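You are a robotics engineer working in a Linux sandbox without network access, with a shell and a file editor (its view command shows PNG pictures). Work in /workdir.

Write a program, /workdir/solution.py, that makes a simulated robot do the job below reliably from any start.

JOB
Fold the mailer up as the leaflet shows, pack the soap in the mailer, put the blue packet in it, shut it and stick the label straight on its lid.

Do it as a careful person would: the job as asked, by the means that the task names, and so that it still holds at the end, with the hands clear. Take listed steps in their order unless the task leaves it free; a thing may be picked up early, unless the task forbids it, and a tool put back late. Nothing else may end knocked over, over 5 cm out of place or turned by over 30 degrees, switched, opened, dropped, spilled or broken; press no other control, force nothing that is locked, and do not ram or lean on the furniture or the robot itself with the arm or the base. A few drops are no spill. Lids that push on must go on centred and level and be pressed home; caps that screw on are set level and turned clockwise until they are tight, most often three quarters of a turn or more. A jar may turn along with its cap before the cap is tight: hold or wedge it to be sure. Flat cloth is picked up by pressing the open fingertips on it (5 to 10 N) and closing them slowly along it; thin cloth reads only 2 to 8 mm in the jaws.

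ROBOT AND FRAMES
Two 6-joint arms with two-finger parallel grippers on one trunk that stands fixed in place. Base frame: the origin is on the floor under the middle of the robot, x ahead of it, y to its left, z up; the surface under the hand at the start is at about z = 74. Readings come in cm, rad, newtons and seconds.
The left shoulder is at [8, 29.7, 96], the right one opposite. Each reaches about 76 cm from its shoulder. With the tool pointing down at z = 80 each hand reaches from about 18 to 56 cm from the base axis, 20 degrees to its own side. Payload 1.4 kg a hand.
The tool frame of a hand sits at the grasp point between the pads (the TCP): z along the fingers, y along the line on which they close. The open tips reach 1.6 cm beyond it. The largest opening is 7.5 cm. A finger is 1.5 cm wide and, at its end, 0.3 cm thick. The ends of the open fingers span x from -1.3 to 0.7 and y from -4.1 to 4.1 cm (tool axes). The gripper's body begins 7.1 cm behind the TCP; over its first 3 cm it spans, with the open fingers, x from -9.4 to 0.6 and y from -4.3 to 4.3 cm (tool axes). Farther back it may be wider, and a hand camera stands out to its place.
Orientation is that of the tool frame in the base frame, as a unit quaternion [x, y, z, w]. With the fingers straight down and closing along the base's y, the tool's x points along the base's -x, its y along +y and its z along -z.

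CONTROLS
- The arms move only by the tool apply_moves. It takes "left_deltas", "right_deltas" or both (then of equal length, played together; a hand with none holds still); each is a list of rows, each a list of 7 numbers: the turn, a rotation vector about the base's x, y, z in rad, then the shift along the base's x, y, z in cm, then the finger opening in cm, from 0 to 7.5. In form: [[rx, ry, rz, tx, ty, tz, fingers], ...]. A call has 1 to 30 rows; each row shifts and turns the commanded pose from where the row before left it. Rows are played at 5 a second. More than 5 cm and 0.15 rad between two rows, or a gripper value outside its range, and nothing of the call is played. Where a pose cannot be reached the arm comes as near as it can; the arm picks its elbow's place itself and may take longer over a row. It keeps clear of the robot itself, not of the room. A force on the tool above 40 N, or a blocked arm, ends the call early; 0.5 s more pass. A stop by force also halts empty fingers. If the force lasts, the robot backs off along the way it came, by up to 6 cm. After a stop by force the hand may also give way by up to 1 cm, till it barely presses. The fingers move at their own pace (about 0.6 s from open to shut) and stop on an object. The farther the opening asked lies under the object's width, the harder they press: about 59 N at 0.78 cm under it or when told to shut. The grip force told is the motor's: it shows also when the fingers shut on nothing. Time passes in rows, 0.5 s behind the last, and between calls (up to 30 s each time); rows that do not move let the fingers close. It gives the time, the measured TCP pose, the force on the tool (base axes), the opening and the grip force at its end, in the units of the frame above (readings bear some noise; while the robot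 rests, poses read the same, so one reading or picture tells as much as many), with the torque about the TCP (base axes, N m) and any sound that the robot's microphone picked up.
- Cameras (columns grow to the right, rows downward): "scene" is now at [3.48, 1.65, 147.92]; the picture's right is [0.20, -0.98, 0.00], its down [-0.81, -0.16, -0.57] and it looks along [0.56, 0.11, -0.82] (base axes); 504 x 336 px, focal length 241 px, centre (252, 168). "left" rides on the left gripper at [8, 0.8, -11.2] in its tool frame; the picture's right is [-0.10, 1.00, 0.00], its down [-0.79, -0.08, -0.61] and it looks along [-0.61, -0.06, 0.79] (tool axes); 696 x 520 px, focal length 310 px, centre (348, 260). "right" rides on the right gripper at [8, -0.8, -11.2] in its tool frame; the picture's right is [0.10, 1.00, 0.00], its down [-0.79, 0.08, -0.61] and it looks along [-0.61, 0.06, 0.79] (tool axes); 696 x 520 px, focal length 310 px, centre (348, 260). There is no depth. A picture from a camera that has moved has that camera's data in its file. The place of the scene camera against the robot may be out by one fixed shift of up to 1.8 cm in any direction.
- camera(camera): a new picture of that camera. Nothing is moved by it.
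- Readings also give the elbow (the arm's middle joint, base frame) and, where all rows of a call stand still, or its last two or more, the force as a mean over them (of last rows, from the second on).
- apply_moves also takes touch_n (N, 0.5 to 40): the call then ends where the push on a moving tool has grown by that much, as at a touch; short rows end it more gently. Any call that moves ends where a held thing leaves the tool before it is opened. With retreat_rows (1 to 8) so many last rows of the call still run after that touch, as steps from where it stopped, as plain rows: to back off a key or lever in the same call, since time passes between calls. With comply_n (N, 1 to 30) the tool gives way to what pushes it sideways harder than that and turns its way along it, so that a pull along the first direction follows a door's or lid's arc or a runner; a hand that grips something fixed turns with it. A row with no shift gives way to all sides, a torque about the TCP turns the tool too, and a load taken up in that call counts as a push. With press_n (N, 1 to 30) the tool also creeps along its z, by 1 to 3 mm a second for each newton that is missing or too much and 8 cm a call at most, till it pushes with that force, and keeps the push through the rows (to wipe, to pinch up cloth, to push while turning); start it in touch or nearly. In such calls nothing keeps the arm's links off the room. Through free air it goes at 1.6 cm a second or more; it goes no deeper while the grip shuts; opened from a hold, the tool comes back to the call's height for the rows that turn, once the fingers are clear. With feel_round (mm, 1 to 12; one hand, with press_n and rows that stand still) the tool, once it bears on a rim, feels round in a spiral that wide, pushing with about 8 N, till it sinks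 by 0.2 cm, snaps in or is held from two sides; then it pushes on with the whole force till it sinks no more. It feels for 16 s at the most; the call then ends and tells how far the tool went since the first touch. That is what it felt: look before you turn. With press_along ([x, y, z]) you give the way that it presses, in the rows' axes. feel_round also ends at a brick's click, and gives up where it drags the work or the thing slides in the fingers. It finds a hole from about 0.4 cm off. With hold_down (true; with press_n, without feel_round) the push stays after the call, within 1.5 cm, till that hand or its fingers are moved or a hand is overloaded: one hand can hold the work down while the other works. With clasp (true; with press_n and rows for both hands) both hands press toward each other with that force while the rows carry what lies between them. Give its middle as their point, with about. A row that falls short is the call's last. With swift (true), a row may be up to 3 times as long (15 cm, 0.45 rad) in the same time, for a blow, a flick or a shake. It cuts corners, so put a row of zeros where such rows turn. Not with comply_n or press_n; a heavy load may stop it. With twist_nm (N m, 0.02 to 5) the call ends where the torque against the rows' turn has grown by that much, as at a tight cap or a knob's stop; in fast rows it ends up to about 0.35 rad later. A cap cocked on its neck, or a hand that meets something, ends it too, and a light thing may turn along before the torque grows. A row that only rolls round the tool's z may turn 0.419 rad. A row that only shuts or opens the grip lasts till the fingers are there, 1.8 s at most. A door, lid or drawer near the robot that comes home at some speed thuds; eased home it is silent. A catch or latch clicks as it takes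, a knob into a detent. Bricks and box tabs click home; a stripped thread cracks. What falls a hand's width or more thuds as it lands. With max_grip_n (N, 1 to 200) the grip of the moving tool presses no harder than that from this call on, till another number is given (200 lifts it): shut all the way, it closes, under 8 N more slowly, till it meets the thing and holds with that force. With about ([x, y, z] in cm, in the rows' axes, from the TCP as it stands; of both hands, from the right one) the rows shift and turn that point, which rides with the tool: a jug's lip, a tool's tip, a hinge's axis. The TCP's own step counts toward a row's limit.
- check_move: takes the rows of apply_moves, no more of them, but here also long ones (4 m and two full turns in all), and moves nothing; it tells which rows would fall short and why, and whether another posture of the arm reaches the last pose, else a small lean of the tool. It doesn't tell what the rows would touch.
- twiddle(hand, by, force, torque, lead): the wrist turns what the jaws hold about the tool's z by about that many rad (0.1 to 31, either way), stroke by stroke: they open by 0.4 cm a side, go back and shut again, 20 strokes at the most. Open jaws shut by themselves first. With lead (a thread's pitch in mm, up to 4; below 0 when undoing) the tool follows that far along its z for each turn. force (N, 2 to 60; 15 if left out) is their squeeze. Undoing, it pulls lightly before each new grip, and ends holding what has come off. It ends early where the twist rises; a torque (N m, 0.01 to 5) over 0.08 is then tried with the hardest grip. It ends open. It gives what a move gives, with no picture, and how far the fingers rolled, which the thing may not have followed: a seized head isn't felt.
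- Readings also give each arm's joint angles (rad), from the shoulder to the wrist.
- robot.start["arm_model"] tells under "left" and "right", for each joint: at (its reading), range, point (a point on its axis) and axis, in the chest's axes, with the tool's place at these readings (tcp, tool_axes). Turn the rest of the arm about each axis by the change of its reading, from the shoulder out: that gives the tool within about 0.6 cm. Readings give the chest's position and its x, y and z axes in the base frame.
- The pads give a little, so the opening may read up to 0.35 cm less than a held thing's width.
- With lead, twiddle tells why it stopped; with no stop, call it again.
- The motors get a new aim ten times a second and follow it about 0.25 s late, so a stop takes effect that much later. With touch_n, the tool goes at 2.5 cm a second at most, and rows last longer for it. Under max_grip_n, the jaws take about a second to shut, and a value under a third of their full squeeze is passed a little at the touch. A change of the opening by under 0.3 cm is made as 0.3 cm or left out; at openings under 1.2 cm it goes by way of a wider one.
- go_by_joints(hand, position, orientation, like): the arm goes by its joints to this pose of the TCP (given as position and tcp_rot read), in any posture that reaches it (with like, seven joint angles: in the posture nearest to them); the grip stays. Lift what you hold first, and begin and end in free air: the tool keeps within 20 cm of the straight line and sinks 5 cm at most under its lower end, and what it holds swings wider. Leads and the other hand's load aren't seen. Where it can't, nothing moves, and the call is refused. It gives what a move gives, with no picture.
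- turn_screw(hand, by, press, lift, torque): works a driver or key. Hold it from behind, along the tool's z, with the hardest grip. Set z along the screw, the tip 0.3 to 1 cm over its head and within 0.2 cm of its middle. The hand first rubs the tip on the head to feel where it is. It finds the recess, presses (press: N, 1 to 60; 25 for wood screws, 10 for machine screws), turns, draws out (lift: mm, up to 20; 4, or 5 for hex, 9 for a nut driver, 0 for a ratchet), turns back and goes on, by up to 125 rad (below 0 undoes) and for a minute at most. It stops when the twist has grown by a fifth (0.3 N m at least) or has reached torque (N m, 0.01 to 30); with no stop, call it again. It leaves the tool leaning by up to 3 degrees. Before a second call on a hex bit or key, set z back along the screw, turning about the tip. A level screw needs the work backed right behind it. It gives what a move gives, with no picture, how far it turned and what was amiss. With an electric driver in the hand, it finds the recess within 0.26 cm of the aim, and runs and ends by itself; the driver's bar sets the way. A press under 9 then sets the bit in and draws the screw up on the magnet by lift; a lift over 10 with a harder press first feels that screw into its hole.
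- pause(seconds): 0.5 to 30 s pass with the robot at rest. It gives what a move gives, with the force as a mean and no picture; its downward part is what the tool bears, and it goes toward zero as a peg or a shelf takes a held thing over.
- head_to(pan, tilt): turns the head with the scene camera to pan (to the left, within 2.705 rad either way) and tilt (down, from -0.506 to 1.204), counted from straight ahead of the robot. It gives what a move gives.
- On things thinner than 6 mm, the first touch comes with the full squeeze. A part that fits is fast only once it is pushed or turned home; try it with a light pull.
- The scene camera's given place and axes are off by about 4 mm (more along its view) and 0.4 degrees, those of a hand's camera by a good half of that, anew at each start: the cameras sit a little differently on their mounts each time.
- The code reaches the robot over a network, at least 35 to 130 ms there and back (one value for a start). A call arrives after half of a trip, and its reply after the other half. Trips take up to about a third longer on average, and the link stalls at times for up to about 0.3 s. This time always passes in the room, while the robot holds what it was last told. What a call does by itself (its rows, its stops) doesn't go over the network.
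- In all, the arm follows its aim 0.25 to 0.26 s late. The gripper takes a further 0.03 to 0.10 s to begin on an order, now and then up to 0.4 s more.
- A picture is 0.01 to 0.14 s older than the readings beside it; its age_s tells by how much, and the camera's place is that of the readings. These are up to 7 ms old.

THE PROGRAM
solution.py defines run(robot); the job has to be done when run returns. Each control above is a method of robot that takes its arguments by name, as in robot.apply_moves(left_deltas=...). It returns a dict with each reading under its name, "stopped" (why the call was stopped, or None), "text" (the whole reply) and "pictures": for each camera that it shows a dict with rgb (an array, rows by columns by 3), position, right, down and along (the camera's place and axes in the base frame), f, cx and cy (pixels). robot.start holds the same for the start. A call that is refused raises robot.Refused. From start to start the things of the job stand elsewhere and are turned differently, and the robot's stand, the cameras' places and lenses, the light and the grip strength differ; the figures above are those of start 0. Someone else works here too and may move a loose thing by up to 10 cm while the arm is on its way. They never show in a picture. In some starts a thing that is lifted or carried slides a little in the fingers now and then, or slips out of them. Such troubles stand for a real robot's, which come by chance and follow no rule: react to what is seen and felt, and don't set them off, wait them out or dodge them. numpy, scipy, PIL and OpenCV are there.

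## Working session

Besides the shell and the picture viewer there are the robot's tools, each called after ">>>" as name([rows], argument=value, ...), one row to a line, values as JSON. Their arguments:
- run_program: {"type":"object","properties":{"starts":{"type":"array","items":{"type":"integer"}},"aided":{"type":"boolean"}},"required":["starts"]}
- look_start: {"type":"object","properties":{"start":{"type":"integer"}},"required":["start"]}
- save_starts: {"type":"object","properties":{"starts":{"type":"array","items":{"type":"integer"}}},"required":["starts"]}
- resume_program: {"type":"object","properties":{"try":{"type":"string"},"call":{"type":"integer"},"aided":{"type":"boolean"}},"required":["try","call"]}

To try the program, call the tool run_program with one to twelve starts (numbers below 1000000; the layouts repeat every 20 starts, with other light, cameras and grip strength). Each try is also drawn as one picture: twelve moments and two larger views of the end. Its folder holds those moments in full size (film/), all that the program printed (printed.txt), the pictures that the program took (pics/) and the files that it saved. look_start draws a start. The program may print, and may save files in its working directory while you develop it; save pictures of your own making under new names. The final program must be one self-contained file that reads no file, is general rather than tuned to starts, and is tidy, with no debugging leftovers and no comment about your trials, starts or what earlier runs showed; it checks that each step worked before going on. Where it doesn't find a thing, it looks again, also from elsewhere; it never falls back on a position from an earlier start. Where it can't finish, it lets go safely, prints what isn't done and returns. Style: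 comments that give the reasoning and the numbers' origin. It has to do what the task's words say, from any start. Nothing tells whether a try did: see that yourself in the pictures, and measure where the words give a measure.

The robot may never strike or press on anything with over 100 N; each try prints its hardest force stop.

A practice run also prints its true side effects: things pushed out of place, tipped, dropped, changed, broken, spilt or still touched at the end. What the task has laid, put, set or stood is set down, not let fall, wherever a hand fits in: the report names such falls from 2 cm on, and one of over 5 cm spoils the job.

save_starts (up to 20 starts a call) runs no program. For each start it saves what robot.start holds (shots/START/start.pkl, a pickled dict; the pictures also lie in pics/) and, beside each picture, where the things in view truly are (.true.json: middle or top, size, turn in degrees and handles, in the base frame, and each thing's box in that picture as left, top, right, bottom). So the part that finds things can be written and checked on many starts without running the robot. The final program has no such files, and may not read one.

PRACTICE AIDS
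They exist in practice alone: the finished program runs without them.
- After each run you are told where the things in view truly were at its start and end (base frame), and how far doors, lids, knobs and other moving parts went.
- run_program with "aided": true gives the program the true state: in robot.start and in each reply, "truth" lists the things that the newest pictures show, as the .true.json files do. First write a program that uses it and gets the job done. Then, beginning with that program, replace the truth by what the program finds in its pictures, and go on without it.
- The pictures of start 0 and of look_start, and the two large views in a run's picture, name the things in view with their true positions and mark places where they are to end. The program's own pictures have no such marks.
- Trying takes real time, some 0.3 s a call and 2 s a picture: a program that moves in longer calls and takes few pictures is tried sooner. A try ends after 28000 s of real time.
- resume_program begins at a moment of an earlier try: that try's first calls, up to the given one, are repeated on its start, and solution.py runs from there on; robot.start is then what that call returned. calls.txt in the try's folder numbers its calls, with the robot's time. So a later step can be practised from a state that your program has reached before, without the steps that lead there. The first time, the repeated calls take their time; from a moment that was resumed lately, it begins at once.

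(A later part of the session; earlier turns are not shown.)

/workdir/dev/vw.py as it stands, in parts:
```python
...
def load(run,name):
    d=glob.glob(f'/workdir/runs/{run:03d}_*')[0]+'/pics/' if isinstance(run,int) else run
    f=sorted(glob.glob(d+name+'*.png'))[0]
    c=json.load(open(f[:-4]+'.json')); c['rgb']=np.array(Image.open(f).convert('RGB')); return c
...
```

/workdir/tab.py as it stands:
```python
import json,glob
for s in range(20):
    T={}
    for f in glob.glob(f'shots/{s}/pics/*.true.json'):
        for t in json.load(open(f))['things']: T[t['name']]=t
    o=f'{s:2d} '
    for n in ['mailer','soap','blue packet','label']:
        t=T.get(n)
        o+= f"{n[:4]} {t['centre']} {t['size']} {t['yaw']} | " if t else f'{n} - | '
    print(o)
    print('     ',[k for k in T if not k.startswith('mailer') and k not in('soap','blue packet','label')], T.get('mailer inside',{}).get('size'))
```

```bash
cd /workdir && python3 tab.py && python3 -c "
import json
d=json.load(open('shots/3/pics/000_scene.true.json'))
for t in d['things']:
    if not t['name'].startswith('mailer ') and not t['name'].startswith('mailer:'): print(t)
print([k for k in d])
" ; ls runs | tail -12; cat runs/054_start3/log.txt | cut -c1-220 | tail -80
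```

```text
 0 mail [51.2, 6.8, 74.1] [18.6, 10.3, 0.3] 37.0 | soap [44.0, 39.6, 74.9] [8.5, 5.2, 1.9] 64.0 | blue [59.2, 44.9, 74.8] [6.0, 4.2, 1.7] 0.0 | labe [54.4, -24.5, 81.5] [5.0, 7.5, 0.0] -110.0 | 
      [] [14.2, 7.6]
 1 mail [39.9, 10.6, 74.1] [18.6, 10.3, 0.3] 81.0 | soap [35.4, 48.7, 74.9] [8.5, 5.2, 1.9] 86.0 | blue [31.9, 33.8, 74.8] [6.0, 4.2, 1.7] 36.0 | labe [34.0, -24.0, 81.5] [5.0, 7.5, 0.0] -110.0 | 
      ['label feeder', 'bottle cap'] [14.2, 7.6]
 2 mail [33.8, 5.0, 74.1] [18.6, 10.3, 0.3] -72.0 | soap [31.0, 49.6, 74.9] [8.5, 5.2, 1.9] 72.0 | blue [49.9, 28.8, 74.8] [6.0, 4.2, 1.7] -59.0 | labe [52.2, -25.3, 81.5] [5.0, 7.5, 0.0] -88.0 | 
      [] [14.2, 7.6]
 3 mail [37.1, 0.1, 74.1] [18.6, 10.3, 0.3] -84.0 | soap [57.1, 25.3, 74.9] [8.5, 5.2, 1.9] -99.0 | blue [35.8, 36.7, 74.8] [6.0, 4.2, 1.7] -66.0 | labe [54.3, -26.1, 81.5] [5.0, 7.5, 0.0] -86.0 | 
      [] [14.2, 7.6]
 4 mail [41.8, 13.7, 74.1] [18.6, 10.3, 0.3] -76.0 | soap [52.6, 47.2, 74.9] [8.5, 5.2, 1.9] 104.0 | blue [52.7, 35.8, 74.8] [6.0, 4.2, 1.7] -166.0 | labe [41.8, -21.0, 81.5] [5.0, 7.5, 0.0] -69.0 | 
      ['label feeder'] [14.2, 7.6]
 5 mail [51.5, 0.7, 74.1] [18.6, 10.3, 0.3] 112.0 | soap [45.6, 39.4, 74.9] [8.5, 5.2, 1.9] -132.0 | blue [36.3, 23.8, 74.8] [6.0, 4.2, 1.7] -73.0 | labe [49.3, -33.8, 81.5] [5.0, 7.5, 0.0] -103.0 | 
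      [] [14.2, 7.6]
 6 mail [41.2, -10.7, 74.1] [18.6, 10.3, 0.3] 129.0 | soap [40.1, 23.2, 74.9] [8.5, 5.2, 1.9] -146.0 | blue [48.3, 36.2, 74.8] [6.0, 4.2, 1.7] -116.0 | labe [56.8, -36.5, 81.5] [5.0, 7.5, 0.0] -128.0 | 
      [] [14.2, 7.6]
 7 mail [39.9, -0.3, 74.2] [18.6, 10.3, 0.3] -70.0 | soap [32.6, 39.2, 74.9] [8.5, 5.2, 1.9] -1.0 | blue [68.9, 31.7, 74.8] [6.0, 4.2, 1.7] -19.0 | labe [52.2, -21.8, 81.5] [5.0, 7.5, 0.0] -82.0 | 
      ['bottle cap'] [14.2, 7.6]
 8 mail [33.2, -1.6, 74.1] [18.6, 10.3, 0.3] 135.0 | soap [35.6, 38.7, 74.9] [8.5, 5.2, 1.9] -123.0 | blue [47.4, 26.3, 74.8] [6.0, 4.2, 1.7] -37.0 | labe [39.8, -30.1, 81.5] [5.0, 7.5, 0.0] -97.0 | 
      [] [14.2, 7.6]
 9 mail [33.5, -1.5, 74.1] [18.6, 10.3, 0.3] -135.0 | soap [43.5, 25.7, 74.9] [8.5, 5.2, 1.9] -119.0 | blue [27.2, 27.4, 74.8] [6.0, 4.2, 1.7] -166.0 | labe [45.2, -34.3, 81.5] [5.0, 7.5, 0.0] -74.0 | 
      [] [14.2, 7.6]
10 mail [27.3, -8.6, 74.1] [18.6, 10.3, 0.3] -91.0 | soap [46.9, 10.6, 74.9] [8.5, 5.2, 1.9] 84.0 | blue [37.5, 18.0, 74.8] [6.0, 4.2, 1.7] -68.0 | labe [44.8, -46.1, 81.5] [5.0, 7.5, 0.0] -84.0 | 
      ['folded red t-shirt'] [14.2, 7.6]
11 mail [41.8, -10.1, 74.1] [18.6, 10.3, 0.3] -33.0 | soap [51.7, 29.8, 74.9] [8.5, 5.2, 1.9] 121.0 | blue [29.4, 7.4, 74.8] [6.0, 4.2, 1.7] 67.0 | labe [36.6, -40.2, 81.5] [5.0, 7.5, 0.0] -60.0 | 
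      ['label feeder'] [14.2, 7.6]
12 mail [48.4, -17.4, 74.1] [18.6, 10.3, 0.3] -16.0 | soap [32.8, 33.6, 74.9] [8.5, 5.2, 1.9] -144.0 | blue [30.4, 2.0, 74.8] [6.0, 4.2, 1.7] -117.0 | labe [53.7, -37.1, 81.5] [5.0, 7.5, 0.0] -79.0 | 
      [] [14.2, 7.6]
13 mail [37.9, 12.6, 74.1] [18.6, 10.3, 0.3] -71.0 | soap [28.6, 44.7, 74.9] [8.5, 5.2, 1.9] -161.0 | blue [45.7, 39.8, 74.8] [6.0, 4.2, 1.7] -179.0 | labe [32.6, -28.8, 81.5] [5.0, 7.5, 0.0] -79.0 | 
      [] [14.2, 7.6]
14 mail [38.5, 2.7, 74.1] [18.6, 10.3, 0.3] -78.0 | soap [32.8, 30.0, 74.9] [8.5, 5.2, 1.9] 158.0 | blue [51.0, 23.3, 74.8] [6.0, 4.2, 1.7] 52.0 | labe [46.1, -30.4, 81.5] [5.0, 7.5, 0.0] -126.0 | 
      [] [14.2, 7.6]
15 mail [32.3, -1.2, 74.1] [18.6, 10.3, 0.3] -81.0 | soap [47.5, 18.2, 74.9] [8.5, 5.2, 1.9] -152.0 | blue [36.8, 23.0, 74.8] [6.0, 4.2, 1.7] 12.0 | labe [42.2, -24.4, 81.5] [5.0, 7.5, 0.0] -114.0 | 
      [] [14.2, 7.6]
16 mail [40.5, -1.2, 74.1] [18.6, 10.3, 0.3] 103.0 | soap [33.6, 25.2, 74.9] [8.5, 5.2, 1.9] 144.0 | blue [44.2, 38.6, 74.8] [6.0, 4.2, 1.7] 23.0 | labe [31.6, -42.2, 81.5] [5.0, 7.5, 0.0] -96.0 | 
      [] [14.2, 7.6]
17 mail [29.0, 12.3, 74.1] [18.6, 10.3, 0.3] -71.0 | soap [48.9, 42.1, 74.9] [8.5, 5.2, 1.9] -27.0 | blue [38.9, 35.6, 74.8] [6.0, 4.2, 1.7] -82.0 | labe [36.7, -18.0, 81.5] [5.0, 7.5, 0.0] -58.0 | 
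      ['label feeder'] [14.2, 7.6]
18 mail [35.2, -0.6, 74.1] [18.6, 10.3, 0.3] -115.0 | soap [28.8, 42.2, 74.9] [8.5, 5.2, 1.9] 43.0 | blue [44.0, 27.0, 74.8] [6.0, 4.2, 1.7] 45.0 | labe [40.4, -26.1, 81.5] [5.0, 7.5, 0.0] -108.0 | 
      ['label feeder', 'bottle cap'] [14.2, 7.6]
19 mail [37.3, -0.4, 74.1] [18.6, 10.3, 0.3] -142.0 | soap [53.5, 24.1, 74.9] [8.5, 5.2, 1.9] 136.0 | blue [31.6, 21.1, 74.8] [6.0, 4.2, 1.7] 125.0 | labe [33.5, -31.4, 81.5] [5.0, 7.5, 0.0] -70.0 | 
      ['label feeder'] [14.2, 7.6]
{'name': 'mailer', 'centre': [37.1, 0.1, 74.1], 'size': [18.6, 10.3, 0.3], 'yaw': -84.0, 'tilt': 0, 'foot_top_z': [74.0, 74.3], 'box': [246, 176, 308, 210]}
{'name': 'soap', 'centre': [57.1, 25.3, 74.9], 'size': [8.5, 5.2, 1.9], 'yaw': -99.0, 'tilt': 0, 'foot_top_z': [74.0, 75.9], 'box': [199, 120, 227, 139]}
{'name': 'blue packet', 'centre': [35.8, 36.7, 74.8], 'size': [6.0, 4.2, 1.7], 'yaw': -66.0, 'tilt': 0, 'foot_top_z': [74.0, 75.7], 'box': [151, 169, 172, 187]}
{'name': 'label', 'centre': [54.3, -26.1, 81.5], 'size': [5.0, 7.5, 0.0], 'yaw': -86.0, 'tilt': 0, 'foot_top_z': [81.5, 81.6], 'box': [360, 135, 379, 156]}
['time_s', 'things']
043_start3
044_start3
045_start3
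046_start3
047_start3
048_start3
049_start3
050_start3
051_start3
052_start3
053_start3
054_start3
      e 2.23
725 lid70 r:e[0.8,0.8,1.4] 3.9 F[-2,-2,5] g2.32 | lid=56 wing-=88
      e 2.47
726 lid80 r:e[0.7,0.9,1.2] 3.5 F[-2,-1,4] g2.32 | x=39.6 tuck=137 lid=68 wing+=88
      e 2.61
   pic 358
729 open r:e[0.8,1.0,0.8] 3.0 F[1,1,2] g3.41 | tuck=109 lid=74
      e 2.77
732 open r:e[1.0,0.8,0.2] 2.6 F[0,-1,2] g5.02 | tuck=99 lid=78
      e 3.22
   pic 361
733 down r:e[0.9,0.8,0.4] 2.7 F[1,0,4] g5.02 | tuck=96 lid=83
      e 3.18
735 home92 r:e[1.0,0.8,0.3] 2.5 F[0,-1,2] g5.02 | tuck=92 lid=88
736 home94 r:e[0.9,0.8,0.3] 2.5 F[1,0,3] g5.02 | tuck=89 lid=90
737 home96 r:e[0.9,0.9,0.4] 2.4 F[0,-1,6] g5.01 |
738 home98 r:e[0.9,0.8,0.6] 2.4 F[0,1,11] g5.01 |
740 home100 r:e[0.9,0.8,0.8] 2.4 F[0,-1,16] g5.0 |
741 home102 r:e[0.9,0.7,1.0] 2.2 F[-2,-2,18] g5.0 |
742 home104 r:e[0.8,0.7,1.2] 2.2 F[-1,-1,22] g5.0 |
744 home106 r:e[0.8,0.7,1.4] 2.3 F[-2,-3,25] g4.99 |
   pic 371
752 up r:e[0.2,0.3,-0.1] 0.6 F[-1,0,0] g5.01 |
   pic 374
756 shut |
KEEP shut call 375
761 in r:e[-0.0,0.2,-0.1] 0.4 F[-2,0,0] g3.95 |
    in {'name': 'label', 'centre': [54.3, -26.1, 81.7], 'size': [5.0, 7.5, 0.0], 'yaw': -86.0, 'tilt': 0, 'foot_top_z': [81.5, 81.8]}
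    in {'name': 'label feeder', 'centre': [58.8, -25.8, 77.7], 'size': [12.0, 11.8, 7.5], 'yaw': -86.0, 'tilt': 0, 'foot_top_z': [74.0, 81.5]}
   pic 378
763 hook r:e[-0.0,0.3,-0.2] 0.6 F[-2,-1,-1] g3.95 |
    hook {'name': 'label', 'centre': [54.5, -26.1, 82.3], 'size': [5.0, 7.5, 0.0], 'yaw': -86.0, 'tilt': 0, 'foot_top_z': [81.5, 83.0]}
    hook {'name': 'label feeder', 'centre': [58.8, -25.8, 77.7], 'size': [12.0, 11.8, 7.5], 'yaw': -86.0, 'tilt': 0, 'foot_top_z': [74.0, 81.5]}
   pic 380
765 shut r:e[0.6,0.3,0.2] 1.3 F[0,1,2] g0.03 |
    shut {'name': 'label', 'centre': [54.8, -26.2, 82.6], 'size': [5.0, 7.5, 0.0], 'yaw': -85.0, 'tilt': 0, 'foot_top_z': [81.5, 83.7]}
    shut {'name': 'label feeder', 'centre': [58.8, -25.8, 77.7], 'size': [12.0, 11.8, 7.5], 'yaw': -86.0, 'tilt': 0, 'foot_top_z': [74.0, 81.5]}
   pic 382
767 peel r:e[0.1,0.3,-0.2] 0.3 F[-1,-1,0] g0.02 |
    peel {'name': 'label', 'centre': [54.8, -26.1, 83.7], 'size': [5.0, 7.5, 0.0], 'yaw': -85.0, 'tilt': 35, 'foot_top_z': [81.5, 85.9]}
    peel {'name': 'label feeder', 'centre': [58.8, -25.8, 77.7], 'size': [12.0, 11.8, 7.5], 'yaw': -86.0, 'tilt': 0, 'foot_top_z': [74.0, 81.5]}
   pic 384
770 peel r:e[0.1,0.4,-0.1] 0.3 F[1,1,0] g0.02 |
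    peel {'name': 'label', 'centre': [53.2, -26.3, 87.8], 'size': [5.0, 7.5, 0.0], 'yaw': -86.0, 'tilt': 62, 'foot_top_z': [84.5, 91.1]}
    peel {'name': 'label feeder', 'centre': [58.8, -25.8, 77.7], 'size': [12.0, 11.8, 7.5], 'yaw': -86.0, 'tilt': 0, 'foot_top_z': [74.0, 81.5]}
   pic 386
   pic 387
776 over r:e[0.0,0.3,0.1] 0.4 F[0,-1,0] g0.02 |
    over {'name': 'label', 'centre': [39.9, 2.4, 82.8], 'size': [5.0, 7.5, 0.0], 'yaw': -90.0, 'tilt': 39, 'foot_top_z': [80.4, 85.1]}
    over {'name': 'label feeder', 'centre': [58.8, -25.8, 77.7], 'size': [12.0, 11.8, 7.5], 'yaw': -86.0, 'tilt': 0, 'foot_top_z': [74.0, 81.5]}
   pic 390
   pic 391
   pic 393
782 touch r:e[0.1,0.3,-0.0] 0.3 F[0,0,1] g0.02 |
    touch {'name': 'label', 'centre': [40.0, 2.3, 81.5], 'size': [5.0, 7.5, 0.0], 'yaw': -90.0, 'tilt': 31, 'foot_top_z': [79.5, 83.5]}
    touch {'name': 'label feeder', 'centre': [58.8, -25.8, 77.7], 'size': [12.0, 11.8, 7.5], 'yaw': -86.0, 'tilt': 0, 'foot_top_z': [74.0, 81.5]}
   pic 395
784 lay r:e[0.1,0.3,0.0] 0.5 F[0,-1,1] g0.02 |
    lay {'name': 'label', 'centre': [39.6, 2.3, 80.5], 'size': [5.0, 7.5, 0.0], 'yaw': -90.0, 'tilt': 7, 'foot_top_z': [79.5, 81.4]}
    lay {'name': 'label feeder', 'centre': [58.8, -25.8, 77.7], 'size': [12.0, 11.8, 7.5], 'yaw': -86.0, 'tilt': 0, 'foot_top_z': [74.0, 81.5]}
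   pic 397
   pic 398
   STOP stopped in row 7 (left hand): the force on the tool changed by as much as was asked; the commanded pose now lies on the row's line, as far along as the tool got
788 press l:e[0.0,0.0,0.0] 0.0 F[2,0,1] g0.04 | stopped in row 7 (left hand): the force on the tool changed by as much
791 press l:e[0.0,0.0,0.0] 0.0 F[0,0,0] g0.04 | stopped in row 7 (left hand): the force on the tool changed by as much
   !! right arm -0.6 step:def step(tag,way,speed=4,**o): rig.follo
792 open r:e[0.1,0.2,-0.0] 0.3 F[-1,0,0] g2.05 |
    open {'name': 'label', 'centre': [39.6, 2.3, 80.7], 'size': [5.0, 7.5, 0.0], 'yaw': -90.0, 'tilt': 9, 'foot_top_z': [79.4, 82.0]}
    open {'name': 'label feeder', 'centre': [58.8, -25.8, 77.7], 'size': [12.0, 11.8, 7.5], 'yaw': -86.0, 'tilt': 0, 'foot_top_z': [74.0, 81.5]}
   pic 404
796 out r:e[0.1,0.3,-0.2] 0.5 F[1,0,0] g2.05 |
    out {'name': 'label', 'centre': [39.1, 2.3, 79.4], 'size': [5.0, 7.5, 0.0], 'yaw': -90.0, 'tilt': 3, 'foot_top_z': [79.2, 79.6]}
    out {'name': 'label feeder', 'centre': [58.8, -25.8, 77.7], 'size': [12.0, 11.8, 7.5], 'yaw': -86.0, 'tilt': 0, 'foot_top_z': [74.0, 81.5]}
   pic 406
   pic 408
807 press l:e[0.0,0.0,0.0] 0.0 F[2,0,0] g0.04 | stopped in row 7 (left hand): the force on the tool changed by as much
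810 press l:e[0.0,0.0,0.0] 0.0 F[1,0,1] g0.04 | stopped in row 7 (left hand): the force on the tool changed by as much
   pic 414
    end {'name': 'label', 'centre': [39.1, 2.3, 79.4], 'size': [5.0, 7.5, 0.0], 'yaw': -90.0, 'tilt': 3, 'foot_top_z': [79.2, 79.6]}
    end {'name': 'label feeder', 'centre': [58.8, -25.8, 77.7], 'size': [12.0, 11.8, 7.5], 'yaw': -86.0, 'tilt': 0, 'foot_top_z': [74.0, 81.5]}
```

View /workdir/start0/pics/000_scene.png

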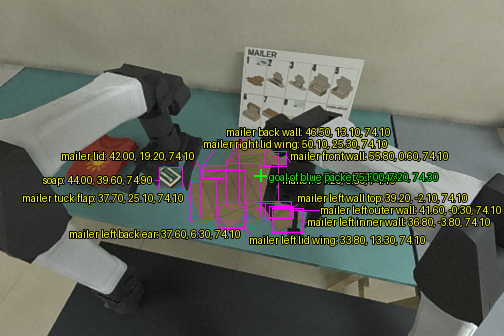

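```bash
cd /workdir && ls -t v | head -40; ls runs/001_* runs/002_* | head -40
```

```text
s.png
a.png
blank.png
b.png
leaf.png
scenes1.png
scenes0.png
runs/002_start1:
picsls: cannot access 'runs/001_*': No such file or directory
```

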